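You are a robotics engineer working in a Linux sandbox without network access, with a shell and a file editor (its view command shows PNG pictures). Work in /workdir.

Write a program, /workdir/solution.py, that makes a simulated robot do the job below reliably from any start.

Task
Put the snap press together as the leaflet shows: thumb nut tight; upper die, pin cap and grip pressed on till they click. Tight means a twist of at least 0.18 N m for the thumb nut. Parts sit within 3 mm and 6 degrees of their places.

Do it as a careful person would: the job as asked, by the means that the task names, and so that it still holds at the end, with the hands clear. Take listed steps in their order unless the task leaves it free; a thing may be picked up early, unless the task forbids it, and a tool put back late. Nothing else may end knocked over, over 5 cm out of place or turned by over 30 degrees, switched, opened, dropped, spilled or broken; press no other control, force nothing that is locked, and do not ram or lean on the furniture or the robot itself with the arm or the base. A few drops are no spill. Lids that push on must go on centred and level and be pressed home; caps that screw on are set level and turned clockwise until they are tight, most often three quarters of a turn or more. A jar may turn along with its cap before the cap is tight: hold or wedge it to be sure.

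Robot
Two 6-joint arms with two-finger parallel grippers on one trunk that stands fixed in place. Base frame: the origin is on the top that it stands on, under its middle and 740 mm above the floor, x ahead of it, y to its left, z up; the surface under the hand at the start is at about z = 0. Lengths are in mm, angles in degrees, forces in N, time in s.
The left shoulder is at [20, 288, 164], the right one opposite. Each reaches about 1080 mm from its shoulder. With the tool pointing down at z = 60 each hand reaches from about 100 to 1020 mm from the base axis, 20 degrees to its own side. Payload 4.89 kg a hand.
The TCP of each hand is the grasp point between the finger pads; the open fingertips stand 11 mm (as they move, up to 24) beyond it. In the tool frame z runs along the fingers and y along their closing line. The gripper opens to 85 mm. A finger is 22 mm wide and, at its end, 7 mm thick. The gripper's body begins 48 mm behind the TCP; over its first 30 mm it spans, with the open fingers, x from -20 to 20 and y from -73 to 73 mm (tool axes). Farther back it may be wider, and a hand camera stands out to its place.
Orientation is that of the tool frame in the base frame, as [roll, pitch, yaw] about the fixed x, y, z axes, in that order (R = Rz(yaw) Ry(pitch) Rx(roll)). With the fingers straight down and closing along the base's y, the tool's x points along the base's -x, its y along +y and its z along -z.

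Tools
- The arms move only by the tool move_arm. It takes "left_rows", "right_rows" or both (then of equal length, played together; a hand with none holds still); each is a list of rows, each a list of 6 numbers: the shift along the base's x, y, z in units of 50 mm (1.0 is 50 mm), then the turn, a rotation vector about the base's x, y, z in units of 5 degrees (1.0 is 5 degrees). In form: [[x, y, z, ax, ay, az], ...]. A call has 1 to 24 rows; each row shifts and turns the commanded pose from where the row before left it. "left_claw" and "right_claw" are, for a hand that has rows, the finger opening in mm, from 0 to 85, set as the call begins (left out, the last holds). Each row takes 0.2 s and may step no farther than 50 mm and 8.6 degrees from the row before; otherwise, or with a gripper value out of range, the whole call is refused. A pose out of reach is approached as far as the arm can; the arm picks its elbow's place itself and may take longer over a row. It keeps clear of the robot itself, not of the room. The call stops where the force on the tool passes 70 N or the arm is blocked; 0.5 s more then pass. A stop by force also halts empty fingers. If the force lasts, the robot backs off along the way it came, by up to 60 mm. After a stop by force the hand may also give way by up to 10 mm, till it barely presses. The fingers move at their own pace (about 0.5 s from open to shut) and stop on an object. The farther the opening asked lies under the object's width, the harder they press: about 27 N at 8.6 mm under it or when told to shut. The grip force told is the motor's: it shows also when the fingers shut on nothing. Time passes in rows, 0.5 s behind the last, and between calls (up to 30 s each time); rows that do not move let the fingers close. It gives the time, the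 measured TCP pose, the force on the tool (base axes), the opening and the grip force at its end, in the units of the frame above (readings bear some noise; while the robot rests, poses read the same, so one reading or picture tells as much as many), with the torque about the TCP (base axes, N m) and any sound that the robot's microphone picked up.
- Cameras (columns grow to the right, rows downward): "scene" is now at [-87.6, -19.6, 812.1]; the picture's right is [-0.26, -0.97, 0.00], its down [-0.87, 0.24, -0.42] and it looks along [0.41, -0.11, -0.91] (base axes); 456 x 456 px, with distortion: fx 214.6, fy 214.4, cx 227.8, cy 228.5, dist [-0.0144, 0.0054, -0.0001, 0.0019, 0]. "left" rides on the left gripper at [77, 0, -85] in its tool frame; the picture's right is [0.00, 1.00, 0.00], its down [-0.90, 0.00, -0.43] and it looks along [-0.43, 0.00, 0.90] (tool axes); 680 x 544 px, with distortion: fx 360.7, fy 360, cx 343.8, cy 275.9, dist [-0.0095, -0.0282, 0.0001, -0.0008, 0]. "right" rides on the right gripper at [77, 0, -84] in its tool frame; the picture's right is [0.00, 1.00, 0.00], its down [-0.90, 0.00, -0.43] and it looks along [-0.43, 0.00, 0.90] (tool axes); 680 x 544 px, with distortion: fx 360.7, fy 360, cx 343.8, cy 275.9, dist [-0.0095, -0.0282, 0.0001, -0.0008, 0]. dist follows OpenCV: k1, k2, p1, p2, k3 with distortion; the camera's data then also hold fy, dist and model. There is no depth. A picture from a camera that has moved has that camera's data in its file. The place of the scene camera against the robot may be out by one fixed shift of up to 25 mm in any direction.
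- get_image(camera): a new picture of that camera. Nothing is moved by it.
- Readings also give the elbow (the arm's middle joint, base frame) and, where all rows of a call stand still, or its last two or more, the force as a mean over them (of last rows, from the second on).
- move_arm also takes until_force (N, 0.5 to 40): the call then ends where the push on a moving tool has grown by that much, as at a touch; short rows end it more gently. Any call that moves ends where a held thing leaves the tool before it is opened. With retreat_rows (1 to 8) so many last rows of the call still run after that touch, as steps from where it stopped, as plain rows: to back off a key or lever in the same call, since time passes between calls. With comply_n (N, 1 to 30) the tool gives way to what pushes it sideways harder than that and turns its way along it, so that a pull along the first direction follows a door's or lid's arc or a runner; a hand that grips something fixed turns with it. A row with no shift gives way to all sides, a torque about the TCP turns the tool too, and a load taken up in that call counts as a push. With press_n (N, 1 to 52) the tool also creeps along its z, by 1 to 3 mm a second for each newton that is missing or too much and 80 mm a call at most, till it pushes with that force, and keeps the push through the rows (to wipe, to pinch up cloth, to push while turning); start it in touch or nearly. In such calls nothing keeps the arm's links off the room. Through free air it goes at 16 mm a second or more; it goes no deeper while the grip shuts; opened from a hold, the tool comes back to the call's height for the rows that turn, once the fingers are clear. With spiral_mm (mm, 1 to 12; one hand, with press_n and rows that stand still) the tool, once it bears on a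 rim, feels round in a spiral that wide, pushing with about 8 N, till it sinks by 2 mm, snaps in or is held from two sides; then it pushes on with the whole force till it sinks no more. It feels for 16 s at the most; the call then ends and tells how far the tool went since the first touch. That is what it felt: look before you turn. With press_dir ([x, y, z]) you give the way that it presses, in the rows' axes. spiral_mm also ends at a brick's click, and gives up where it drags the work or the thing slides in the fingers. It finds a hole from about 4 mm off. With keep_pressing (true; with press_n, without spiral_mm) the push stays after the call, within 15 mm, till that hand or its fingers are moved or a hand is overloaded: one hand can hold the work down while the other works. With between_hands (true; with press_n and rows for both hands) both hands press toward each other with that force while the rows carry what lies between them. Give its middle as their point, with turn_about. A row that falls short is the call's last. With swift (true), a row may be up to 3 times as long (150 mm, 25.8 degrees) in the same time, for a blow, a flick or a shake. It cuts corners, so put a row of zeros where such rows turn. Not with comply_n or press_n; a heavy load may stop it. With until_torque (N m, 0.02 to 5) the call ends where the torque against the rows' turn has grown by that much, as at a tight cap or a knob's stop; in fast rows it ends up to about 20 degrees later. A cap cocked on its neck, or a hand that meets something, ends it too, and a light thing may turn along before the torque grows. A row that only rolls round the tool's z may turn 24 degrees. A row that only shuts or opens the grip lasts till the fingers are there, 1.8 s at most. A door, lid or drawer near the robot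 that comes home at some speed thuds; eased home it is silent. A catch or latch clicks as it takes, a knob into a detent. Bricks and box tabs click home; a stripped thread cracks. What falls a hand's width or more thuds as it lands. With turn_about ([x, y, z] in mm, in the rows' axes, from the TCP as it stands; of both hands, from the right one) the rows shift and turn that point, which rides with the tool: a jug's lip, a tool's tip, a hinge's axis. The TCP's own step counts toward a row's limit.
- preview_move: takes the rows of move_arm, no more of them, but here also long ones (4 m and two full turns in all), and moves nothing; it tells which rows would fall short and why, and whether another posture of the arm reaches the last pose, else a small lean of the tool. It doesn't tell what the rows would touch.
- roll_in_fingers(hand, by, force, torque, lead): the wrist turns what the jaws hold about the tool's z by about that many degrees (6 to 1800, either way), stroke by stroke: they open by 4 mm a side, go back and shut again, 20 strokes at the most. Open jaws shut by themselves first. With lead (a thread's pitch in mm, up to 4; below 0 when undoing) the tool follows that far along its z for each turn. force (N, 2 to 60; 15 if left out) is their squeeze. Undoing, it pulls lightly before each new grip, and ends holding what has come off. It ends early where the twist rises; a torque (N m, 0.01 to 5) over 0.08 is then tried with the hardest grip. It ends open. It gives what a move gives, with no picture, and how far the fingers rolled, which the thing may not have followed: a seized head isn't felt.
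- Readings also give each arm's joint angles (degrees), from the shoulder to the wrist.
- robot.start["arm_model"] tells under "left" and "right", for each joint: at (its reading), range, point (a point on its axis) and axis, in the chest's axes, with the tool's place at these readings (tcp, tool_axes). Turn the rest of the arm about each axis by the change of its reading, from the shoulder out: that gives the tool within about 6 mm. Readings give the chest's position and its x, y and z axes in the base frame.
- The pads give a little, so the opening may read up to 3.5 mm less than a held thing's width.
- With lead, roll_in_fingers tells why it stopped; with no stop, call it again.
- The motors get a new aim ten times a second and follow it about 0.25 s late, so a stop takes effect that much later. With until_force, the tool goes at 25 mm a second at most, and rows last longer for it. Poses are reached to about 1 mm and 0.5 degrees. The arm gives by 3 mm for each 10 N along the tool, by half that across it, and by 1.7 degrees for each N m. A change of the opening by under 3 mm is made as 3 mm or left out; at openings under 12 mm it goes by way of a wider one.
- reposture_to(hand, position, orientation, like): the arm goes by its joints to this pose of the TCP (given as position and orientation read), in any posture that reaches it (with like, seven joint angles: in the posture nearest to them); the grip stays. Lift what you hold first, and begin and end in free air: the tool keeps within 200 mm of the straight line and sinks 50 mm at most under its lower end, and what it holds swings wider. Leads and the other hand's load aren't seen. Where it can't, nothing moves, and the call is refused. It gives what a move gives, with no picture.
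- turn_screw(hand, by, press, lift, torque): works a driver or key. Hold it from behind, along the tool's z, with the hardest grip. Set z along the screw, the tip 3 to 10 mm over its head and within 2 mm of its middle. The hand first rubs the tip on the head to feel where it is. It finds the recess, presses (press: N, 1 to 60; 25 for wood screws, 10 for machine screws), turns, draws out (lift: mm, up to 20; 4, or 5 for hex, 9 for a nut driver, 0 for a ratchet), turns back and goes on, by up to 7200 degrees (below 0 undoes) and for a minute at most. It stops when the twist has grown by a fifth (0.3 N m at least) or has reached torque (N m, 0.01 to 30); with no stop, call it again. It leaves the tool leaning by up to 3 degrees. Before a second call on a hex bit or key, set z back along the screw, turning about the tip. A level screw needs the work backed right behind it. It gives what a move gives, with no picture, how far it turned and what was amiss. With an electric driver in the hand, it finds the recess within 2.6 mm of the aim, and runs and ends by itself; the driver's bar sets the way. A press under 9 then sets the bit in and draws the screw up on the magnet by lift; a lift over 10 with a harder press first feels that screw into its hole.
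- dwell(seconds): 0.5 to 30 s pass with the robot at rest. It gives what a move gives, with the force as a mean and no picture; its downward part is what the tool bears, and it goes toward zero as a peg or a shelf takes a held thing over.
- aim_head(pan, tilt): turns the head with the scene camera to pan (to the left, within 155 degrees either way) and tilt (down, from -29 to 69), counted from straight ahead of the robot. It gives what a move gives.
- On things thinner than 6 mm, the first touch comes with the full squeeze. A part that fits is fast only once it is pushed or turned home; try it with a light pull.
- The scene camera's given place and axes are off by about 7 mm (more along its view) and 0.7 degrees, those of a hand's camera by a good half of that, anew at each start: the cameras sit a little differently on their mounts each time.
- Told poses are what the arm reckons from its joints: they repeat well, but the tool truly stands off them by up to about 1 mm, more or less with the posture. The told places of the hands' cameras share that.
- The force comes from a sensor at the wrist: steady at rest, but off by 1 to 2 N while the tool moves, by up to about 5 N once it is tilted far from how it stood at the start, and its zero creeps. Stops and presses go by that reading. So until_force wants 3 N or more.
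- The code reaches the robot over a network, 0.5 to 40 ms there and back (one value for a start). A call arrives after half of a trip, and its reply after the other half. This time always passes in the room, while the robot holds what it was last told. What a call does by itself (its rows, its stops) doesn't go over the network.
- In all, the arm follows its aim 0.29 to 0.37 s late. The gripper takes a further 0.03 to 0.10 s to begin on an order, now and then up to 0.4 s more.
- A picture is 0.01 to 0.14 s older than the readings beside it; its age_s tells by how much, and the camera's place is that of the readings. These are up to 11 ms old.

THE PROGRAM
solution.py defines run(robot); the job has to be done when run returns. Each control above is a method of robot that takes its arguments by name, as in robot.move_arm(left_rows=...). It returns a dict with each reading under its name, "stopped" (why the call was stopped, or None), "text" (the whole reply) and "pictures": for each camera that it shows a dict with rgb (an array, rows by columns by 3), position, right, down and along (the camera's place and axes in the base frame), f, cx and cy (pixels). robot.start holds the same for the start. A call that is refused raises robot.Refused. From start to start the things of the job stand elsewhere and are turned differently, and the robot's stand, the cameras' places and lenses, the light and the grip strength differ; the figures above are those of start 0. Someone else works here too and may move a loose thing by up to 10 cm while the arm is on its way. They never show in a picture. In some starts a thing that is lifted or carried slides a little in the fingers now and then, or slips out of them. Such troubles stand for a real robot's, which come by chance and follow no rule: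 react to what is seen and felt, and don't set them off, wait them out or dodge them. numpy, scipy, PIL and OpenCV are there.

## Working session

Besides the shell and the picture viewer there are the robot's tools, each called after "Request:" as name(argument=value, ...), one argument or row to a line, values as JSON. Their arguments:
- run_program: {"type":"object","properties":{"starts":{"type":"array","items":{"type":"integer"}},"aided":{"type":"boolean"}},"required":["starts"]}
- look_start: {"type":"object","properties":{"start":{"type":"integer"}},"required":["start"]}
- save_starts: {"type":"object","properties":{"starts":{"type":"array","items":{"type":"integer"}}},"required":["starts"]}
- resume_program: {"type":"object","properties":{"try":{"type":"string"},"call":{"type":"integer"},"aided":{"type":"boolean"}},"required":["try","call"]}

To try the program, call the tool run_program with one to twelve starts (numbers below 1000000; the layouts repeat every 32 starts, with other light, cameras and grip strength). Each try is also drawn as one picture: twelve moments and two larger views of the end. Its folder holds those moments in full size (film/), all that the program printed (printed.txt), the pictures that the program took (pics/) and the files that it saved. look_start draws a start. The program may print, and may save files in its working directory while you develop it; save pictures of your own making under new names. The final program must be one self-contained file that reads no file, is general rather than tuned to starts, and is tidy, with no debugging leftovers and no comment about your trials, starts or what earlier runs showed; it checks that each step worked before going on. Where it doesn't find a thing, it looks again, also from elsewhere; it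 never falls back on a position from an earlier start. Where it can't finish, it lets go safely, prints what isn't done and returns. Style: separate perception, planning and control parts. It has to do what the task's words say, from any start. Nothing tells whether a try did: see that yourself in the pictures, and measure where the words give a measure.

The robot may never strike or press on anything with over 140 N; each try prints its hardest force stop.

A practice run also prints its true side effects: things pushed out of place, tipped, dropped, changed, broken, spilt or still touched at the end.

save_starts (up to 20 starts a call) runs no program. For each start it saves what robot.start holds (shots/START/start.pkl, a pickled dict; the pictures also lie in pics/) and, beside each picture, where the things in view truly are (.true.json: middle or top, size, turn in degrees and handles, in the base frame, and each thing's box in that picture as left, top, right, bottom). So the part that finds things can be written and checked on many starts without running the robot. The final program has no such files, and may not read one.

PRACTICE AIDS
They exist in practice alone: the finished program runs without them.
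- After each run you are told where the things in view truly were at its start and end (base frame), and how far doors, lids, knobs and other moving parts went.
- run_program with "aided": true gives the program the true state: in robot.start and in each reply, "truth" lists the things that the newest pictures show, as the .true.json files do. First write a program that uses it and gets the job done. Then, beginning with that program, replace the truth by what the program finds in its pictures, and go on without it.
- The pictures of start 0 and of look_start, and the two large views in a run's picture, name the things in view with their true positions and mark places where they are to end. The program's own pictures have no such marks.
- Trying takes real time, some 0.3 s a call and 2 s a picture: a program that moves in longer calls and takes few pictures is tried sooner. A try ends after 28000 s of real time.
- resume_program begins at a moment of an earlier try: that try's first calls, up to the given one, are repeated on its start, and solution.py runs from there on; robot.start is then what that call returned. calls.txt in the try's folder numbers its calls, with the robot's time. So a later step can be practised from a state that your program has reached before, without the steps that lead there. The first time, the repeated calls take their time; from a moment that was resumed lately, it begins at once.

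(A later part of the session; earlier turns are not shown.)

```bash
cd /workdir; cat src/c_perception.py
```

```text
# =============================================================================
# Perception
# =============================================================================

def ramp(values, zero, one):
    return np.clip((values - zero) / (one - zero), 0, 1)


def disc(width):
    return cv2.getStructuringElement(cv2.MORPH_ELLIPSE, (width, width))


def likeness_of(colour, red, blue, image):
    """How much each pixel looks like a colour, from its log(R / G) and log(B / G)."""
    if colour == "green":
        return ramp(red, -0.05, -0.2) * ramp(blue, 0.0, -0.1)
    if colour == "red":
        return ramp(red + blue, 0.3, 0.42)
    if colour == "brown":
        return ramp(red + blue / 2, 0.03, 0.08) * ramp(red + blue, 0.26, 0.18)
    if colour == "bench":
        return ramp(red + blue / 2, 0.08, 0.04) * ramp(red - blue, 0.14, 0.26) * ramp(red + blue, -0.4, -0.28)
    if colour == "brass":
        brass = ramp(red + blue, -0.25, -0.45) * ramp(red, -0.1, 0.0)
        glare = ramp(image[..., 1], 0.8, 0.92) * cv2.dilate(brass, disc(17))
        return np.maximum(brass, glare)
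    grey = ramp(red - blue, 0.32, 0.14) * ramp(red, -0.2, -0.1)
    if colour == "paper":
        bright = ramp(image[..., 1] / np.percentile(image[..., 1], 90), 0.66, 0.76).astype(np.float32)
        return cv2.morphologyEx(grey * bright, cv2.MORPH_CLOSE, np.ones((41, 41)))
    if colour == "wire":
        shade = np.log(image[..., 1] + 0.05)
        streaks = cv2.blur(np.abs(shade - cv2.medianBlur(shade, 5)), (5, 5))
        streaks = ramp(cv2.morphologyEx(streaks, cv2.MORPH_CLOSE, disc(5)), 0.012, 0.03)
        return np.maximum(streaks, grey * 0.5) * cv2.dilate(ramp(red - blue, 0.4, 0.25), disc(5))
    return grey


BENCH = (120, 620), (-680, 680)
FLOOR = Box((-400, 1000), (-1000, 1000), (-100, -3)).solid
BENCH_TINT = np.array([0.13, -0.27])


class Thing:
    """A rigid thing of the scene at the pose where it is believed to be."""

    def __init__(self, name, model, pose):
        self.name, self.model, self.pose = name, model, pose

    @property
    def solids(self):
        return self.model.solids.moved(self.pose)

    @property
    def centre(self):
        return carry(self.pose, self.model.centre)

    @property
    def middle(self):
        """Its own axes, set at its centre."""
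        return self.pose @ shift(*self.model.centre)

    @property
    def balls(self):
        return placed(self.pose, self.model.balls)

    @property
    def is_level(self):
        """Whether its z stands upright or lies flat."""
        return not 0.01 < abs(self.pose[2, 2]) < 0.99995

    def is_near(self, pose, distance, angle):
        axes = (2,) if self.model.is_round else (0, 2)
        return (np.linalg.norm(self.centre - self.at(pose).centre) < distance
                and all(angle_between(self.pose[:3, axis], pose[:3, axis]) < angle for axis in axes))

    def at(self, pose):
        return Thing(self.name, self.model, pose)

    def about_centre(self, move):
        return self.at(self.middle @ move @ shift(*-self.model.centre))


class Camera:
    """What is learnt about a camera: how it sits against its told pose, and its colour cast."""

    def __init__(self):
        self.pose, self.cast = SAME, None

    def balance(self, tints):
        """Takes the cast from the bench, which fills most of the camera's first picture."""
        if self.cast is None:
            offsets = tints.reshape(-1, 2)[::7] - BENCH_TINT
            counts, *bins = np.histogram2d(*offsets.T, bins=25, range=[(-0.125, 0.125)] * 2)
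            peak = np.unravel_index(cv2.GaussianBlur(counts, (0, 0), 1.5).argmax(), counts.shape)
            self.cast = np.array([edges[k] + 0.005 for edges, k in zip(bins, peak)], np.float32)
        return tints - self.cast


def paint(hulls, corner, size):
    """The mask of these convex patches in a window of a picture."""
    mask = np.zeros(size[::-1], np.uint8)
    for pixels in hulls:
        cv2.fillConvexPoly(mask, cv2.convexHull(np.round((pixels - corner) * 8).astype(np.int32)), 1, shift=3)
    return mask


class Lens:
    """Where a camera stands and how it projects; hands are the grippers as they stood."""

    def __init__(self, picture, frame, hands):
        self.frame, self.hands = frame, hands
        self.hand_solids = Solids.union([hand.solids for hand in hands]).grown(1.5)
        self.focal = np.array([picture["f"], picture.get("fy", picture["f"])])
        self.middle = np.array([picture["cx"], picture["cy"]])
        self.distortion = picture.get("dist", np.zeros(5))
        self.size = np.array(picture["rgb"].shape[1::-1])

    @property
    def eye(self):
        return self.frame[:3, 3]

    def project(self, points):
        local = carry(inverse(self.frame), points)
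        flat = local[..., :2] / np.maximum(local[..., 2:], 1)
        square = np.minimum((flat ** 2).sum(-1, keepdims=True), 2)
        k1, k2, p1, p2, k3 = self.distortion
        skew = np.array([p2, p1])
        scale = 1 + square * (k1 + square * (k2 + square * k3)) + 2 * (flat @ skew)[..., None]
        return np.clip((flat * scale + square * skew) * self.focal + self.middle, -9000, 9000)

    def frames(self, pixels, border=4):
        return ((pixels > border) & (pixels < self.size - 1 - border)).all(-1)

    def hulls(self, pose, pieces):
        """The convex pieces of a thing at this pose that lie ahead of the camera, as pixels."""
        pieces = (carry(pose, corners) for corners in pieces)
        return [self.project(piece) for piece in pieces if ((piece - self.eye) @ self.frame[:3, 2]).min() > 3]

    def silhouette(self, things, trim=True):
        return paint([hull for thing in things
                      for hull in self.hulls(thing.pose, thing.model.all_hulls if trim else thing.model.hulls)],
                     (0, 0), self.size)

    def outline(self, thing, others):
        """Points, pixels and pixel normals of the edges of a thing that can be seen."""
        edges = thing.model.outline(carry(inverse(thing.pose), self.eye))
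        points = carry(thing.pose, edges[:, :3])
        pixels = self.project(points)
        blockers = (others.grown(-1) + self.hand_solids).in_line(thing.centre, self.eye, thing.model.radius)
        seen = self.frames(pixels) & ~blockers.hide(points, self.eye)
        points, pixels = points[seen], pixels[seen]
        tangents = unit(self.project(points + 0.2 * edges[seen, 3:] @ thing.pose[:3, :3].T) - pixels)
        return points, pixels, tangents[:, ::-1] * (-1, 1)


def sample(image, pixels):
    pixels = pixels.astype(np.float32)
    return cv2.remap(image, pixels[..., 0], pixels[..., 1], cv2.INTER_CUBIC if image.ndim == 3 else cv2.INTER_LINEAR,
                     borderMode=cv2.BORDER_REPLICATE)


class View(Lens):
    """A picture; pose is the small error with which the arm held the camera for it."""

    def __init__(self, picture, camera, hands, pads):
        self.pads = pads
        self.told = shift(*picture["position"])
        self.told[:3, :3] = Rotation.from_matrix(
            np.column_stack([picture[axis] for axis in ("right", "down", "along")])).as_matrix()
        self.camera, self.pose = camera, SAME
        super().__init__(picture, None, hands)
        self.refresh()
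        self.image = cv2.GaussianBlur(picture["rgb"].astype(np.float32) / 255, (0, 0), 0.7)
        logs = np.log(cv2.GaussianBlur(self.image, (0, 0), 0.7) + 0.025)
        self.tints = camera.balance(logs[..., ::2] - logs[..., 1:2])
        self._likeness = {}

    def covered(self):
        """The pixels that the robot's hands take up."""
        return self.silhouette(self.hands)

    def refresh(self):
        self.frame = self.told @ self.camera.pose @ self.pose

    def likeness(self, colour):
        if colour not in self._likeness:
            self._likeness[colour] = likeness_of(colour, self.tints[..., 0], self.tints[..., 1], self.image)
        return self._likeness[colour]

    def cross_sections(self, thing, pixels, normals, steps):
        """Along each normal: how strong an edge there is, and how the thing's colour ends there."""
        tangents = normals[:, ::-1] * (-1, 1)
        lines = pixels[:, None] + normals[:, None] * steps[:, None]
        shades = sum(sample(self.image, lines + aside * tangents[:, None]) for aside in (-1.2, 0, 1.2)) / 3
        slopes = np.linalg.norm(np.gradient(shades, steps, axis=1), axis=2)
        slopes /= np.sqrt(shades.mean((1, 2)) + 0.02)[:, None]
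        flanks = pixels[:, None] + normals[:, None] * np.array([[-2.0], [2.0]])
        inside = sample(self.silhouette([thing], trim=False), flanks)
        outward = inside[:, :1].astype(float) - inside[:, 1:]
        width = round(4 / (steps[1] - steps[0]))
        kernel = np.r_[np.ones(width), 0, -np.ones(width)][None] / width
        fall = cv2.filter2D(sample(self.likeness(thing.model.colour), lines), -1, kernel,
                            borderType=cv2.BORDER_REPLICATE)
        return slopes, fall * outward

    def match(self, thing, pixels, normals, reach):
        """How far along each normal the edge really lies, and how much to trust that."""
        steps = np.arange(-reach - 4, reach + 4.1, 0.5)
        slopes, fall = self.cross_sections(thing, pixels, normals, steps)
        peaks = (slopes >= np.roll(slopes, 1, 1)) & (slopes > np.roll(slopes, -1, 1)) & (np.abs(steps) <= reach)
        quality = peaks * slopes / (slopes + 0.08) * np.maximum(0.5 + fall, 0.1)
        best = np.clip((quality * np.exp(-(steps / reach) ** 2)).argmax(1), 1, len(steps) - 2)
        rows = np.arange(len(best))
        before, top, after = (slopes[rows, best + k] for k in (-1, 0, 1))
        fine = np.clip((before - after) / np.minimum(2 * (before - 2 * top + after), -1e-9), -0.5, 0.5)
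        return steps[best] + 0.5 * fine, quality[rows, best] * (top > 0.025)


SLACK = (0.5, 0.5, 0.5, 0.08, 0.08, 0.08)
BETWEEN_ARMS = (1, 1, 1, 0.12, 0.12, 0.12)
ON_BENCH = (10, 10, 0, 0, 0, 10)
IN_FINGERS = (2, 0.25, 2, 0.5, 2, 0.5)
ASKEW_IN_FINGERS = (2, 0.4, 2, 1, 3, 1)
LOOSE_IN_FINGERS = (3, 0.5, 3, 4, 4, 4)


def solids_of(things):
    return Solids.union([thing.solids for thing in things])


def sightings(thing, views, known):
    """What a fit of a thing rests on: each view, with the solids that may hide the thing in it."""
    others = solids_of(other for other in known if other.name != thing.name)
    return [(view, thing, others) for view in views]


def fit(seen, freedoms, reaches=(6, 4, 3, 2, 2), focus=None):
    """Adjusts poses so that the edges of the things seen fall on the edges in the pictures.

    A freedom is (owner, spreads) or (owner, spreads, frame): the owner's pose may
    shift along and turn about the frame's axes by about so much.  Owners are
    things, cameras or views.  If a focus is given, the edges near that point count most.
    """
    owners = [freedom[0] for freedom in freedoms]
    frames = [freedom[2] if len(freedom) > 2 else freedom[0].middle if isinstance(freedom[0], Thing) else None
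              for freedom in freedoms]
    firsts = [owner.pose for owner in owners]
    firmness = 1 / np.maximum(np.concatenate([freedom[1] for freedom in freedoms]), 1e-4) ** 2
    change = np.zeros(6 * len(owners))
    for reach in reaches:
        equations = []
        for view, thing, others in seen:
            points, pixels, normals = view.outline(thing, others)
            if len(points) < 4:
                continue
            local = carry(inverse(view.frame), points)
            sideways = normals * view.focal / local[:, 2:]
            pull = np.column_stack([sideways, -(sideways * local[:, :2]).sum(1) / local[:, 2]]) @ view.frame[:3, :3].T
            rates = np.zeros((len(points), len(change)))
            for k, owner in enumerate(owners):
                if owner in (thing, view, view.camera):
                    frame, sign = (frames[k], 1) if owner is thing else (view.frame, -1)
                    origin = carry(frame, change[6 * k:6 * k + 3] * (owner is thing))
                    twist = np.radians(np.cross(points - origin, pull))
                    rates[:, 6 * k:6 * k + 6] = sign * np.hstack([pull @ frame[:3, :3], twist @ frame[:3, :3]])
            offsets, trust = view.match(thing, pixels, normals, reach)
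            if focus is not None:
                trust = trust * 2 / (1 + ((points - focus) ** 2).sum(1) / 45 ** 2)
            equations.append((rates, offsets, trust))
        if not equations:
            return
        rates, offsets, trust = (np.concatenate(part) for part in zip(*equations))
        step = np.zeros_like(change)
        for width in (reach, reach / 2, reach / 3, reach / 3):
            weights = trust / (1 + ((offsets - rates @ step) / width) ** 2) ** 2 / max(1, reach / 3) ** 2
            step = np.linalg.solve(rates.T @ (rates * weights[:, None]) + np.diag(firmness),
                                   rates.T @ (weights * offsets) - firmness * change)
        change += step
        for owner, frame, first, amounts in zip(owners, frames, firsts, change.reshape(-1, 6)):
            move = shift(*amounts[:3]) @ turn(*amounts[3:])
            owner.pose = first @ move if frame is None else frame @ move @ inverse(frame) @ first
        for view, _, _ in seen:
            view.refresh()


def edge_grades(seen):
    """From 0 to 1, how well the pictures bear out each piece of edge of the things seen."""
    grades = []
    for view, thing, others in seen:
        _, pixels, normals = view.outline(thing, others)
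        if len(pixels) >= 4:
            steps = np.arange(-5, 5.1, 0.5)
            slopes, _ = view.cross_sections(thing, pixels, normals, steps)
            close = slopes[:, np.abs(steps) <= 0.6].max(1)
            beside = np.median(slopes[:, np.abs(steps) > 1.6], axis=1)
            grades += list(np.clip((close - beside) / (close + 0.04), 0, 1))
    return grades


def sharpness(seen):
    grades = edge_grades(seen)
    return sum(grades) / (len(grades) + 5)


def calibrate(press, views, known):
    """Learns the pose of the press and how the cameras sit, from the press and the finger pads."""
    seen = sightings(press, views, known)
    cameras = list(dict.fromkeys(view.camera for view in views))
    freedoms = [(press, (5, 5, 0, 0, 0, 3))] + [(camera, (3, 3, 7, 0.4, 0.4, 0.4)) for camera in cameras]
    fit(seen, freedoms, (16, 12, 8, 6, 4, 3))
    fingers = [copy.copy(view) for view in views]
    for view in fingers:
        view.hand_solids = Solids()
    fit(seen + [(view, view.pads, Solids()) for view in fingers],
        freedoms + [(view, SLACK) for view in views], (6, 4, 3, 2, 2, 2))
    return min(sharpness([sighting]) for sighting in seen)


def follow_up(thing, views, known):
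    """Corrects the pose of a thing that lies still by the last of these views; tells whether it may be there."""
    if len(edge_grades(sightings(thing, views[-1:], known))) < 12:
        return True
    lean = 0.2 if thing.is_level and abs(thing.pose[2, 2]) > 0.5 else 2
    spreads = (2, 2, 1, lean, lean, 0 if thing.model.is_round else 2)
    for reaches, slack in (((6, 4, 3, 2, 2), SLACK), ((14, 10, 6, 4, 3, 2), BETWEEN_ARMS)):
        fit(sightings(thing, views, known), [(thing, spreads)] + [(view, slack) for view in views[:-1]], reaches)
        grade = sharpness(sightings(thing, views[-1:], known))
        if grade > 0.4:
            break
    return grade > 0.25


def slid(thing, pinch, views, known):
    """The pose of a held thing, which may have slid and turned between the pads, about their pinch.

    A pose is graded by all the edges that speak for it, so that it gains nothing by being hidden.
    """
    count = len(edge_grades(sightings(thing, views, known))) + 5
    others = solids_of(other for other in known if other is not thing)

    def tried(x, z, angle, spreads):
        guess = thing.at(pinch @ shift(x, 0, z) @ turn(0, angle, 0) @ inverse(pinch) @ thing.pose)
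        seen = sightings(guess, views, known)
        fit(seen, [(guess, spreads, pinch)], (8, 6, 4, 3, 2))
        grades = np.array(edge_grades(seen))
        sunk = -others.grown(-2).clearance(guess.balls, 0)
        return 0.25 + (grades - 0.25).sum() / max(count, len(grades)) - 0.03 * sunk, guess.pose

    grade, pose = tried(0, 0, 0, IN_FINGERS)
    for doubtful, gain, slips in (
            (0.55, 0.05, itertools.product((-6, 0, 6), (-6, 0, 6), (-16, -8, 0, 8, 16), [ASKEW_IN_FINGERS])),
            (0.38, 0.12, itertools.product((-8, 0, 8), (-8, 0, 8), range(-48, 49, 12), [LOOSE_IN_FINGERS]))):
        if grade < doubtful:
            (best, found), = by_score(itertools.starmap(tried, slips), 1)
            if best > max(grade, 0.3) + gain:
                grade, pose = best, found
    return pose


class Patches:
    """The patches of one colour in a view that no known thing accounts for."""

    def __init__(self, view, colour, known):
        taken = view.silhouette([thing for thing in known if (thing.model.colour == "brown") == (colour == "brown")])
        self.view = view
        self.open = 1 - cv2.dilate(taken | view.covered, disc(5)).astype(np.float32)
        self.map = cv2.morphologyEx(view.likeness(colour), cv2.MORPH_CLOSE, disc(3)) * self.open

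    def shows(self, points):
        pixels = self.view.project(points)
        return self.view.frames(pixels) & (sample(self.view.covered, pixels) == 0)

    def blobs(self, points, girth):
        """How much the points lie in the middle of a patch about so thick."""
        widths = girth * self.view.focal[0] / np.linalg.norm(points - self.view.eye, axis=-1)
        sizes = np.round(np.log(widths) / 0.3)
        pixels, shown, scores = self.view.project(points), self.shows(points), np.zeros(widths.shape)
        for size in np.unique(sizes[shown]):
            inner, outer = (cv2.blur(self.map, (round(math.exp(0.3 * size) * times) | 1,) * 2) for times in (0.8, 2.2))
            scores += (shown & (sizes == size)) * sample(inner - outer, pixels)
        return scores

    def overlap(self, thing, apron):
        """The areas that a thing's silhouette and the patches there, or on an apron round it, share and cover."""
        hulls = self.view.hulls(thing.pose, thing.model.hulls)
        pixels = np.vstack(hulls or [np.full((1, 2), -99)])
        border = int(np.clip(max(0.15 * np.ptp(pixels, axis=0).min(),
                                 apron * self.view.focal[0] / np.linalg.norm(thing.centre - self.view.eye)), 6, 60))
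        low = np.clip(pixels.min(0) - border - 2, 0, self.view.size).astype(int)
        high = np.clip(pixels.max(0) + border + 2, 0, self.view.size).astype(int)
        if (high <= low).any():
            return 0, 0
        window = np.s_[low[1]:high[1], low[0]:high[0]]
        mask = paint(hulls, low, high - low)
        rim = cv2.dilate(mask, np.ones((2 * border + 1,) * 2, np.uint8)) - mask
        shown = self.map[window]
        due = np.where(paint(self.view.hulls(thing.pose, thing.model.mirrors), low, high - low),
                       np.maximum(shown, 0.2), 0.2 + 0.8 * self.open[window])
        return (shown * mask).sum(), (due * mask + shown * rim).sum()


def overlap(thing, patches, apron=0.0):
    common, either = np.sum([patch.overlap(thing, apron) for patch in patches], axis=0)
    return common / (either + 1)


def climb(thing, patches, spreads):
    """Shifts and turns a thing, as far as its spreads let it, to where it overlaps best."""
    best = overlap(thing, patches)
    moves = [move for move, free in zip(np.diag([thing.model.radius / 12 + 1.5] * 3 + [9] * 3), spreads) if free]
    for scale, move, sign in itertools.product((1, 0.4), moves * 2, (1, -1)):
        step = shift(*sign * scale * move[:3]) @ turn(*sign * scale * move[3:])
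        for _ in range(8):
            moved = thing.about_centre(step)
            score = overlap(moved, patches)
            if score <= best:
                break
            thing, best = moved, score
    return best, thing


def spots(patches, girth, region, count):
    """Places in a region (three spans) where the views agree on a patch about so thick."""
    step = max(3.0, girth / 8)
    grid = np.stack(np.meshgrid(spread(*region[0], step), spread(*region[1], step), spread(*region[2], 2 * step)), -1)
    grid = grid.reshape(len(grid), -1, 3)
    seen = sum((patch.shows(grid) for patch in patches), np.zeros(grid.shape[:2]))
    scores = sum(patch.blobs(grid, girth) for patch in patches) / (seen + 1.0) * (seen >= min(2, len(patches)))
    scores, grid, found = scores[scores > 0.04], grid[scores > 0.04], []
    while len(found) < count and len(scores):
        found.append(grid[scores.argmax()])
        apart = np.linalg.norm((grid - found[-1])[:, :2], axis=1) > girth * 0.45
        scores, grid = scores[apart], grid[apart]
    return found


APRON = 25.0


def likely_turns(model, upright_only):
    if upright_only:
        return [turn(0, 0, yaw) for yaw in (range(-30, 31, 10) if model is LEAFLET else range(0, 360, 15))]
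    if model.is_round:
        return [turn(0, 0, yaw) @ turn(0, tilt, 0) for tilt, step in
                ((0, 360), (25, 60), (50, 30), (75, 22), (90, 22), (105, 22), (130, 45), (180, 360))
                for yaw in range(0, 360, step)]
    return [turn(0, 0, yaw) @ turn(*lean) for yaw in range(0, 180, 10)
            for lean in ((0, 0, 0), (30, 0, 0), (-30, 0, 0), (90, 0, 0), (0, 90, 0))]


def by_score(entries, count):
    return sorted(entries, key=lambda entry: -entry[0])[:count]


def varied(entries, count, crowd):
    """The best of some entries (score, thing, ...), with no more than a crowd of them at one place."""
    kept = []
    for entry in by_score(entries, len(entries)):
        apart = [np.linalg.norm(entry[1].centre - other[1].centre) for other in kept]
        if sum(distance < 20 + entry[1].model.radius / 3 for distance in apart) < crowd:
            kept.append(entry)
    return kept[:count]


def look_alikes(thing, patches):
    """Other poses in which a thing would show much the same silhouette, as (overlap, thing)."""
    model = thing.model
    if model.is_round:
        axes = UP, UP + 0.02, thing.pose[:3, 2] * (1, 1, 0) + 1e-6
        turns = [pointing(axis) @ twin for axis in axes for twin in model.twins]
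        others = [thing.at(shift(*thing.centre) @ turned @ shift(*-model.centre)) for turned in turns]
    else:
        others = [thing.about_centre(twin @ turn(*roll * model.length_axis))
                  for twin in model.twins for roll in range(-80, 81, 20)]
        others = [other for _, other in by_score(((overlap(other, patches), other) for other in others), 14)]
    return [climb(other, patches, (1, 1, 1)) for other in others]


def search(thing, views, known, region, upright_only=False, tried=()):
    """Looks for a thing in a region; gives (merit, thing) for the best poses, the best first.

    Poses to be tried besides may be given.  A merit runs from 0 to 1.
    """
    model, known = thing.model, [other for other in known if other.name != thing.name]
    spreads = ON_BENCH if upright_only else (10, 10, 10, 20, 20, 0 if model.is_round else 20)
    patches = [Patches(view, model.colour, known) for view in views]
    blockers = solids_of(known).grown(-3)

    def witnesses(point):
        clear = [patch for patch in patches if patch.shows(point[None, None]).all()
                 and (upright_only or not blockers.hide(point[None] + 5 * UP, patch.view.eye).all())]
        return sorted(clear, key=lambda patch: np.linalg.norm(patch.view.eye - point))[:4] or patches

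    def rated(guess, near):
        seen = sightings(guess, [patch.view for patch in near], known)
        stands = model.is_round and guess.is_level and abs(guess.pose[2, 2]) > 0.5
        fit(seen, [(guess, (10, 10, 10, 0, 0, 0) if stands else spreads)], (8, 5, 4, 3, 2))
        stayed = any(guess.is_near(pose, 7, 10) for pose in tried)
        sunk = 0 if upright_only or stayed else -(blockers + FLOOR).clearance(guess.balls, 0)
        askew = 0.25 < abs(guess.pose[2, 2]) < 0.98
        merit = (overlap(guess, near, APRON * (model.colour == "grey")) + 2 * sharpness(seen)) / 3
        return merit - 0.02 * sunk - 0.03 * askew + 0.02 * stands + 0.04 * stayed, guess

    rough, wide = [], np.ptp(region[0]) > 99 and not upright_only
    for spot in spots(patches, model.girth, region, 16 if wide else 8):
        near = witnesses(spot)
        guesses = (thing.at(shift(*spot) @ turned @ shift(*-model.centre))
                   for turned in likely_turns(model, upright_only))
        rough += by_score(((overlap(guess, near), guess, near) for guess in guesses), 3 if wide else 6)
    climbed = varied([(*climb(guess, near, spreads), near) for _, guess, near in by_score(rough, 30 if wide else 14)],
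                     9, 2 if wide else 8)
    starts = [(guess, near) for _, guess, near in climbed]
    starts += [(thing.at(pose), witnesses(thing.at(pose).centre)) for pose in tried]
    results = [rated(guess.about_centre(twin), near) for guess, near in starts for twin in model.twins]
    for _, guess in [] if upright_only else varied(results, 3 if wide else 1, 1):
        near = witnesses(guess.centre)
        results += [rated(other, near) for _, other in look_alikes(guess, near)]
    return by_score(results, len(results))


def candidates(results, count):
    """The things at the most promising places that a search has given."""
    return [thing for merit, thing in varied(results, count, 1) if merit > 0.25]


def heaps(views, known):
    """Columns around what else lies on the bench: the places where no view shows the bare top."""
    cell = 12.0
    grid = np.stack(np.meshgrid(np.arange(*BENCH[0], cell), np.arange(*BENCH[1], cell), np.arange(6, 90, cell)), -1)
    strange, plain = 0, 0
    for view in views:
        pixels = view.project(grid.reshape(len(grid), -1, 3))
        tall = view.silhouette([thing for thing in known if thing.centre[2] > 80]) | view.covered
        shown = view.frames(pixels) & (sample(cv2.dilate(tall, disc(15)), pixels) == 0)
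        usual = np.maximum(view.likeness("bench"), cv2.dilate(view.silhouette(known), disc(7)))
        usual = sample(usual, pixels) > 0.5
        strange, plain = strange + (shown & ~usual), plain + (shown & usual)
    filled = ((strange >= 2) & (plain <= strange / 4)).reshape(grid.shape[:3])
    ground = cv2.morphologyEx(filled[..., 0].astype(np.uint8), cv2.MORPH_OPEN, np.ones((3, 3), np.uint8))
    heights = ground * np.cumprod(filled, axis=2).sum(2) * cell
    return Solids.union([Solids.one(shift(*grid[i, j, 0, :2], 0), (cell / 2, cell / 2, heights[i, j]), False)
                         for i, j in np.argwhere(heights)])
```

```bash
cd /workdir; cat src/d_planning.py
```

```text
# =============================================================================
# Planning
# =============================================================================

TRAVEL_GAP = 14.0
FREE_GAP = 22.0
LEAST_GAP, AMPLE_GAP = 1.2, 3.0
LIFT = 32.0
PICK_PLAY, RELEASE_PLAY = 11, 8
JOINT_LEVERS = np.array([800, 900, 700, 400, 320, 130]) * math.pi / 180
EASY_JOINTS = np.array([20, 0, 100, 100, 90, 0])
LIMP = 12.0
DICE = np.random.default_rng(0)


def arm_solids(side, pose, opening):
    """An arm with its hand as an obstacle for the other one."""
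    links = arm_chain(side, arm_joints(side, pose, LIMP))[1]
    rods = [Rod(a - unit(b - a) * radius * 0.8, b + unit(b - a) * radius * 0.8, radius).solid for a, b, radius in links]
    return Solids.union(rods).moved(SAME, -12) + hand_model(round(opening)).solids.moved(pose, -3)


@functools.lru_cache(maxsize=None)
def hand_balls(opening, play=0):
    """The skin of the hand, with a margin that grows with the distance from the fingertips.

    With play, it takes in the fingers both at the opening and so much wider.
    """
    balls = hand_model(opening + play).balls.copy()
    if play:
        balls = np.vstack([balls] + [Box((-11, 11), (y, y), (0, fingertip(opening)), grid=4.5).balls
                                     for y in (-opening / 2, opening / 2)])
    balls[:, 3] += np.clip(-balls[:, 2] / 20, 0, 4)
    return balls


class Space:
    """The room that one arm has among a set of obstacles."""

    def __init__(self, side, obstacles, opening, play=0, load=Shape.balls):
        """load holds the balls, in the tool frame, of a part that is carried."""
        self.side, self.obstacles = side, obstacles
        self.balls = np.vstack([hand_balls(round(opening), play), load])

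    def hand_gap(self, pose, cap=30.0):
        return self.obstacles.clearance(placed(pose, self.balls), cap)

    def arm_gap(self, joints, cap=30.0):
        """The gap of the links; it also shrinks as the arm folds up so far that the robot would refuse."""
        pose, links = arm_chain(self.side, joints)
        chains = [rod_balls(*link) for link in links]
        gap = self.obstacles.clearance(np.vstack(chains[1:] + [chains[0][3:]]), cap)
        hand = placed(pose, np.array([(0, 0, -120, 45), (0, 0, -60, 70), (0, 0, 0, 50), (80, 0, -100, 28)]))
        for moving, fixed, least in ((hand, chains[0], 25), (np.vstack(chains[4:]), chains[0], 14),
                                     (hand, chains[2], 8)):
            apart = np.linalg.norm(moving[:, None, :3] - fixed[None, :, :3], axis=2) - moving[:, 3:] - fixed[:, 3]
            gap = min(gap, TRAVEL_GAP + 3 * (apart.min() - least))
        return gap

    def gap(self, joints, cap=30.0):
        return min(self.hand_gap(arm_chain(self.side, joints)[0], cap), self.arm_gap(joints, cap))

    def admits_arm(self, pose):
        joints = arm_joints(self.side, pose)
        return joints is not None and self.arm_gap(joints, TRAVEL_GAP + 1) > TRAVEL_GAP

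    def admits(self, pose):
        """Whether the tool at this pose is in reach and in free air."""
        return self.admits_arm(pose) and self.hand_gap(pose) > TRAVEL_GAP

    def way_out(self, pose, wanted=FREE_GAP):
        """The pose in free air to which the roomiest straight way leads from this one, or None."""
        gap = self.hand_gap(pose)
        if gap >= wanted:
            return pose
        back = -pose[:3, 2]
        level = unit(back * (1, 1, 0))
        best, least_cost = None, math.inf
        for way in map(unit, (back, UP, back + UP, level, level + back, (0, -1, 0), (0, 1, 0), (-1, 0, 0), (1, 0, 0),
                              (0, -2, 1))):
            cost = 0.0
            for gone in range(5, 160, 5):
                there = shift(*gone * way) @ pose
                room = self.hand_gap(there)
                cost += 1 / max(room, 0.5) ** 2
                if room < np.clip(gap, -2, 2) - 0.5 or cost >= 0.9 * least_cost:
                    break
                if room >= wanted:
                    if self.admits_arm(there):
                        best, least_cost = there, cost
                    break
        return self.way_out(pose, wanted - 7) if best is None and wanted > TRAVEL_GAP else best

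    def _is_free(self, a, b):
        """Whether a straight move of the joints keeps its distance, as far as its ends allow."""
        length, gap_a, gap_b = np.linalg.norm((b - a) * JOINT_LEVERS) + 1e-6, self.gap(a), self.gap(b)
        gone = 0.0
        while gone < length:
            need = min(TRAVEL_GAP, gap_a - 1 + 0.05 * gone, gap_b - 1 + 0.05 * (length - gone))
            gap = self.gap(a + (b - a) * gone / length, 70)
            if gap < need:
                return False
            gone += max(5.0, gap - need / 2)
        return True

    def _leads_on(self, a, b):
        """Whether the arm can go straight on to a posture that is in free air, or at least roomier."""
        return self.gap(b) > min(TRAVEL_GAP + 2, self.gap(a) + 1) and self._is_free(a, b)

    def _stand_offs(self, joints):
        """Paths that lead from a posture by lifting or drawing back the tool."""
        pose = arm_chain(self.side, joints)[0]
        postures = (arm_joints(self.side, shift(0, 0, up) @ pose @ shift(0, 0, -back), 4) for up, back in
                    ((50, 0), (0, 50), (60, 50), (0, 110), (130, 0), (120, 80), (220, 0), (220, 60)))
        return [[joints]] + [[joints, posture] for posture in postures
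                             if posture is not None and self._leads_on(joints, posture)]

    def _joined(self, heads, tails):
        """Grows two sets of paths at random till they meet; gives the whole path, or None."""
        def nearest(paths, posture):
            return min(paths, key=lambda path: np.linalg.norm((path[-1] - posture) * JOINT_LEVERS))

        for _ in range(700):
            own, others = sorted((heads, tails), key=lambda paths: len(paths) * DICE.random())
            a, b = (paths[DICE.integers(len(paths))][-1] for paths in (own, others))
            aim = np.clip(a + (b - a) * DICE.random() ** 2 + DICE.normal(0, 160, 6) / JOINT_LEVERS, *JOINT_RANGE.T)
            path = nearest(own, aim)
            via = path[-1] + (aim - path[-1]) * DICE.choice((0.15, 0.4, 1))
            if self._leads_on(path[-1], via):
                own.append(path + [via])
                if self._is_free(via, nearest(others, via)[-1]):
                    return nearest(heads, via) + nearest(tails, via)[::-1]
        return None

    def _shortened(self, path):
        if len(path) < 2:
            return path
        skip = next(k for k in range(len(path) - 1, 0, -1) if k == 1 or self._is_free(path[0], path[k]))
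        return path[:1] + self._shortened(path[skip:])

    def routes(self, start, goal):
        """Yields a few lists of postures that lead clear of everything from one tool pose to another."""
        first, last = arm_joints(self.side, start, LIMP), arm_joints(self.side, goal, 4)
        if first is None or last is None or self.gap(last) < AMPLE_GAP:
            return
        if self._is_free(first, last):
            yield [first, last]
        heads, tails = self._stand_offs(first), self._stand_offs(last)
        pairs = sorted(itertools.product(heads, tails),
                       key=lambda pair: np.abs(np.diff(pair[0] + pair[1][::-1], axis=0)).max(1).sum())
        yield from itertools.islice((head + tail[::-1] for head, tail in pairs if self._is_free(head[-1], tail[-1])), 2)
        if path := self._joined(heads, tails):
            yield self._shortened(path)


def strain(side, pose):
    """How far from an easy posture the arm is at a tool pose; infinite if it is out of reach."""
    joints = arm_joints(side, pose)
    if joints is None:
        return math.inf
    spare = np.abs(JOINT_RANGE - joints[:, None]).min()
    return float((((joints - EASY_JOINTS) / (150, 150, 150, 130, 80, 250)) ** 2).sum() + ramp(spare, 20, 0))


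def viewpoint(target, distance, heading, tilt, roll=180):
    """The tool pose from which the hand's camera sees a target well clear of the fingers."""
    return (shift(*target) @ leaning(heading, tilt, roll) @ shift(0, 0, -distance)
            @ turn(0, 15, 0) @ shift(*-CAMERA_PLACE))


def viewpoints(side, start, thing, blockers, eyes, distances, tilts):
    """Tool poses for a look at a thing, the best first.

    A good one shows much of it, from another side than the eyes that have seen
    it already, and is near the pose at which the tool starts.
    """
    now = arm_joints(side, start, LIMP)
    rated = []
    for distance, tilt, heading, roll in itertools.product(distances, tilts, range(0, 360, 15), (180, 0)):
        pose = viewpoint(thing.centre, distance, heading, tilt, roll)
        joints = arm_joints(side, pose)
        if joints is None:
            continue
        eye = carry(pose, CAMERA_PLACE)
        points = carry(thing.pose, thing.model.outline(carry(inverse(thing.pose), eye))[:, :3])
        shown = 1 - blockers.in_line(thing.centre, eye, thing.model.radius).hide(points, eye).mean()
        novelty = min([math.sin(math.radians(angle_between(eye - thing.centre, other - thing.centre)))
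                       for other in eyes], default=1)
        worth = shown * min(novelty, 0.9) * distances[0] / distance
        rated.append((worth - 0.0012 * np.abs(joints - now).max() - 0.03 * strain(side, pose), pose))
    return [pose for _, pose in by_score(rated, len(rated))]


def grasps_on(model, handle):
    """The ways to take a part by one handle, as (quality, tool pose in the handle's frame)."""
    tip, hand = fingertip(handle.width), hand_model(round(handle.width + 4)).solids
    first, last = handle.span
    line = np.outer(np.arange(first + 0.25, last, 0.5), UP)
    skin, centre = placed(inverse(handle.frame), model.balls), carry(inverse(handle.frame), model.centre)
    heights = spread(first - 3, last + 6, max(min(2.5, model.radius / 8), (last - first) / 6))
    found = {}
    for slant, height, depth in itertools.product(range(0, 151, 10), heights, (-3.5, -2, 0, 1.5, 3, 5.5, 8, 11, 15)):
        grasp = shift(0, 0, height) @ leaning(0, slant) @ shift(0, 0, depth + handle.depth - tip)
        across, _, along = carry(inverse(grasp), line).T
        insets = np.minimum(10 - np.abs(across), tip - 1 - handle.depth - along)
        on_pad = (insets > 0) & (along > tip - 30 + handle.depth)
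        length = 0.5 * on_pad.sum()
        if length >= 4 and hand.clearance(placed(inverse(grasp), skin), 1) > 0:
            leverage = 0 if model.is_round else abs(line[on_pad, 2].mean() - centre[2])
            flaws = (handle.flaw + abs(slant - handle.slant) / 120 + 0.01 * abs(across[on_pad].mean())
                     + 0.004 * (depth + leverage))
            quality = min(length / min(last - first, 18), 1) + 0.6 * min(insets[on_pad].max() / 7, 1) - flaws
            found[slant, round(grasp[0, 3]), round(grasp[2, 3])] = quality, grasp
    return found.values()


@dataclass(frozen=True, eq=False)
class Grasp:
    """A way to hold a part: poses are the tool's on the part, one for each turn that a round part allows."""
    quality: float
    handle: Handle
    poses: np.ndarray


@functools.lru_cache(maxsize=None)
def grasps(name):
    """The ways to hold a part, the best first."""
    model, found = MODELS[name], []
    for handle in PARTS[name].handles:
        for (quality, hold), roll in itertools.product(grasps_on(model, handle), (SAME, turn(0, 0, 180))):
            poses = handle.frame @ spins(name) @ hold @ roll
            found += [Grasp(quality, handle, alike) for alike in ([poses] if model.is_round else poses[:, None])]
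    return sorted(found, key=lambda grasp: -grasp.quality)


@functools.lru_cache(maxsize=None)
def spins(name):
    """The turns about its handle that make no difference to the fingers."""
    return np.array([turn(0, 0, angle) for angle in range(0, 360, 10 if MODELS[name].is_round else 180)])


def best_stance(space, choices, passes):
    """Of some tool poses, the roomiest and easiest one as (score, index), or None.

    passes are the shifts of that pose through which the tool has to get as well.
    """
    hopeful = np.flatnonzero(choices[:, 2, 3] - TOOL_LENGTH * choices[:, 2, 2] > 60)
    for balls, reach in ((space.balls[space.balls[:, 2] > 15][::2], 40), (space.balls[::9], 200)):
        if not len(hopeful):
            return None
        points = balls[:, :3] @ choices[hopeful, :3, :3].transpose(0, 2, 1) + choices[hopeful, None, :3, 3]
        close = space.obstacles.near(choices[:, :3, 3].mean(0), reach + np.ptp(choices[:, :3, 3], axis=0).max() / 2)
        gaps = close.distances(points.reshape(-1, 3)).min(0, initial=99).reshape(-1, len(balls)) - balls[:, 3]
        hopeful = hopeful[gaps.min(1) >= LEAST_GAP]
    best = None
    for effort, index in sorted((0.15 * strain(space.side, choices[index]), index) for index in hopeful):
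        if effort == math.inf or (best is not None and best[0] >= 1 - effort):
            break
        stops, gap = [way @ choices[index] for way in (SAME, *passes)], AMPLE_GAP
        for stop in stops:
            gap = space.hand_gap(stop, gap) if gap >= LEAST_GAP else gap
        score = 0.5 + 0.5 * gap / AMPLE_GAP - effort
        if gap >= LEAST_GAP and (best is None or score > best[0]) and all(map(space.admits_arm, (stops[0], stops[-1]))):
            score -= 0.15 * (1 - space.arm_gap(arm_joints(space.side, stops[0]), 50) / 50)
            best = max(best or (score, index), (score, index))
    return best


def as_gripped(model, handle, held):
    """The pose of a part in the tool frame, once the pads have squared and centred it."""
    frame = held @ handle.frame
    middle = carry(frame, (0, 0, np.clip(carry(inverse(frame), (0, 0, 17))[2], *handle.span)))
    across = frame[:3, 1] * np.sign(frame[1, 1])
    if model.is_round:
        across = unit(np.array([0, 1, 0]) - frame[1, 2] * frame[:3, 2])
    squared = turn(*unit(cross(across, (0, 1, 0))) * angle_between(across, (0, 1, 0)))
    return shift(middle[0], 0, middle[2]) @ squared @ shift(*-middle) @ held


@dataclass(frozen=True)
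class Place:
    """Where a part is to go.

    seat is its pose on the host, and entry leads from there, in the host's
    axes, to where the part is still clear of the host.  helpers tells, for
    each hand that may bring the part, what room the other one needs there.
    """
    host: Thing
    seat: np.ndarray
    entry: np.ndarray
    helpers: dict = field(default_factory=lambda: {side: Solids() for side in SIDES})

    @property
    def pose(self):
        return self.host.pose @ self.seat

    @property
    def poised(self):
        return self.host.pose @ shift(*self.entry) @ self.seat

    @property
    def way(self):
        """The direction in which the part goes in."""
        return -unit(self.host.pose[:3, :3] @ self.entry)

    def at(self, pose):
        return replace(self, seat=inverse(self.host.pose) @ pose)

    def way_back(self, thing):
        """The shift that frees a part: back along its way in if it has got part of that way, else upward."""
        back = (self.poised - thing.pose)[:3, 3]
        on_way = np.linalg.norm(cross(back, self.way)) < 2.5 and 0 < -back @ self.way < np.linalg.norm(self.entry) + 3
        return self.way * (back @ self.way) if on_way else LIFT * UP


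def plan_seat(name, side, handle, held, place, obstacles):
    """Of the turns that a part may have at its place, the best as it is held: (score, place), or None."""
    if side not in place.helpers:
        return None
    seats = place.pose @ (spins(name) if MODELS[name].is_round else SAME[None])
    way_in = [shift(*share * place.host.pose[:3, :3] @ place.entry) for share in (0.5, 1)]
    space = Space(side, obstacles + place.helpers[side], handle.width, RELEASE_PLAY)
    stance = best_stance(space, seats @ inverse(held), way_in)
    return stance and (stance[0], place.at(seats[stance[1]]))


def takings(name, side, pose, obstacles):
    """A function that gives the best stance for taking a part at this pose with a grasp."""
    spaces = {handle: Space(side, obstacles, handle.width, PICK_PLAY) for handle in PARTS[name].handles}
    return functools.cache(lambda grasp: best_stance(spaces[grasp.handle], pose @ grasp.poses, [shift(0, 0, LIFT)]))


def settings(name, side, place, obstacles):
    """A function that gives the best stance for setting a part at this place with a grasp."""
    return functools.cache(lambda grasp: plan_seat(
        name, side, grasp.handle, as_gripped(MODELS[name], grasp.handle, inverse(grasp.poses[0])), place, obstacles))


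def best_grasp(name, first, second, is_fit=bool):
    """The grasp that is best for two such functions and passes a last test, or None."""
    best, best_score = None, -math.inf
    for grasp in grasps(name):
        if grasp.quality + 1.75 < best_score:
            break
        if first(grasp) and grasp.quality + first(grasp)[0] + 0.9 > best_score and second(grasp):
            score = grasp.quality + first(grasp)[0] + second(grasp)[0]
            if score > best_score and is_fit(grasp):
                best, best_score = grasp, score
    return best


@dataclass(frozen=True)
class Stopover(Place):
    """A place to lay a part down at; rest is its pose when it has been let go and lies flat."""
    rest: np.ndarray = None


def stopovers(thing, press, boards, obstacles):
    """Yields places on the boards, then on the bench, where there is room to lay a part down."""
    def lying(lean):
        part = thing.at(turn(0, 90, 0) if thing.model.is_round else turn(*lean * thing.model.length_axis))
        return shift(*-part.centre[:2], 1.5 - part.balls[:, 2].min()) @ part.pose

    areas = [(board, (-70, 70), ys, BOARD_TOP) for board in boards for ys in ((0, 60), (-60, 0))]
    areas += [(press, (-100, 120), (150 * side, 480 * side), 0) for side in (1, -1)]
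    areas.sort(key=lambda area: np.linalg.norm(carry(area[0].pose, (0, np.mean(area[2]), 0)) - thing.centre))
    for host, xs, ys, level in sorted(areas, key=lambda area: area[0] is press):
        tall = obstacles.above(level + 2)
        spots = np.array(list(itertools.product(spread(*xs, 10), spread(*ys, 10), [level])))
        room = np.minimum(tall.distances(carry(host.pose, spots)).min(0), thing.model.radius + 40)
        spot = spots[(room - 0.02 * np.linalg.norm(carry(host.pose, spots) - thing.centre, axis=1)).argmax()]
        for yaw in (90, 45, 135, 270, 315, 225, 0, 180):
            frame = shift(*spot) @ turn(0, 0, yaw)
            rest = host.pose @ frame @ lying(0)
            if tall.clearance(thing.at(rest).balls) > 8:
                for lean in (0,) if thing.model.is_round else (0, -LEAN, LEAN):
                    yield Stopover(host, frame @ lying(lean), 8 * UP, rest=rest)


def rested(thing, obstacles):
    """The pose of a thing when it is set exactly on what it is close above."""
    gap = obstacles.clearance(thing.balls)
    return shift(0, 0, -gap) @ thing.pose if abs(gap) < 2 else thing.pose


def plan_move(thing, place, spots, obstacles):
    """The side, handle, tool pose on the part and goal for the next move of a part, or None.

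    obstacles holds what is in the way of each arm, the better placed one first.
    The goal is the place asked for or, if no grasp serves both for taking and
    for setting the part, one of the spots from which one does.
    """
    name, ground = thing.name, obstacles["left"]
    take = {side: takings(name, side, rested(thing, ground), solids) for side, solids in obstacles.items()}
    mount = {side: settings(name, side, place, solids) for side, solids in obstacles.items()}

    def move(side, grasp, goal):
        return side, grasp.handle, grasp.poses[take[side](grasp)[1]], goal

    @functools.cache
    def gets_there(side, grasp):
        held = as_gripped(thing.model, grasp.handle, inverse(grasp.poses[0]))
        space = Space(side, obstacles[side], grasp.handle.width, load=placed(held, thing.model.balls))
        before = space.way_out(mount[side](grasp)[1].poised @ inverse(held))
        return before is not None and space.admits(before)

    def leads_on(spot, side):
        retake = takings(name, side, rested(thing.at(spot.rest), ground), obstacles[side])
        return any(mount[side](grasp) and retake(grasp) and gets_there(side, grasp) for grasp in grasps(name))

    for side in obstacles:
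        if grasp := best_grasp(name, mount[side], take[side], functools.partial(gets_there, side)):
            return move(side, grasp, place)
    for spot, side in itertools.product(spots, obstacles):
        grasp = best_grasp(name, take[side], settings(name, side, spot, obstacles[side]))
        if grasp and any(leads_on(spot, other) for other in obstacles):
            return move(side, grasp, spot)
    return None


BRACE_LEAD = 7.0


def braces(side, point, push, obstacles):
    """Yields tool poses just short of where the shut fingertips push on a point, the best first."""
    space, tips = Space(side, obstacles, 0), np.array([(x, y, fingertip(0)) for x in (-8, 8) for y in (-5, 5)])
    rated = []
    for slant, heading, roll in itertools.product((0, 20, 35, 50, 65), range(0, 360, 30), (0, 90, 180, 270)):
        pose = pointing(-push) @ leaning(heading, slant, roll)
        depths = carry(pose, tips) @ push
        foremost = carry(pose, tips[depths > depths.max() - 0.5].mean(0))
        pose = shift(*point - foremost - BRACE_LEAD * push) @ pose
        rated.append((-slant / 150 - 0.15 * strain(side, pose), pose))
    for _, pose in by_score(rated, len(rated)):
        if space.admits_arm(pose) and space.hand_gap(pose) > 4 and space.admits(pose @ shift(0, 0, -25)):
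            yield pose


STROKE_STEP = 7


def plan_stroke(side, seat, obstacles):
    """The tool poses of the longest clockwise stroke that a hand can make with the thumb nut."""
    space = Space(side, obstacles, KNURL.width, RELEASE_PLAY)
    best = []
    for slant, roll in itertools.product((25, 35), (0, 180)):
        hold = shift(0, 0, 9 + slant / 8) @ leaning(0, slant, roll) @ shift(0, 0, 5 - fingertip(KNURL.width))
        poses = [seat @ turn(0, 0, -angle) @ hold for angle in range(-119, 120, STROKE_STEP)]
        for free, stroke in itertools.groupby(poses, lambda pose: space.hand_gap(pose, 4) > 2.5
                                              and space.admits_arm(pose)):
            best = max(best, list(stroke) if free else [], key=len)
    return best
```

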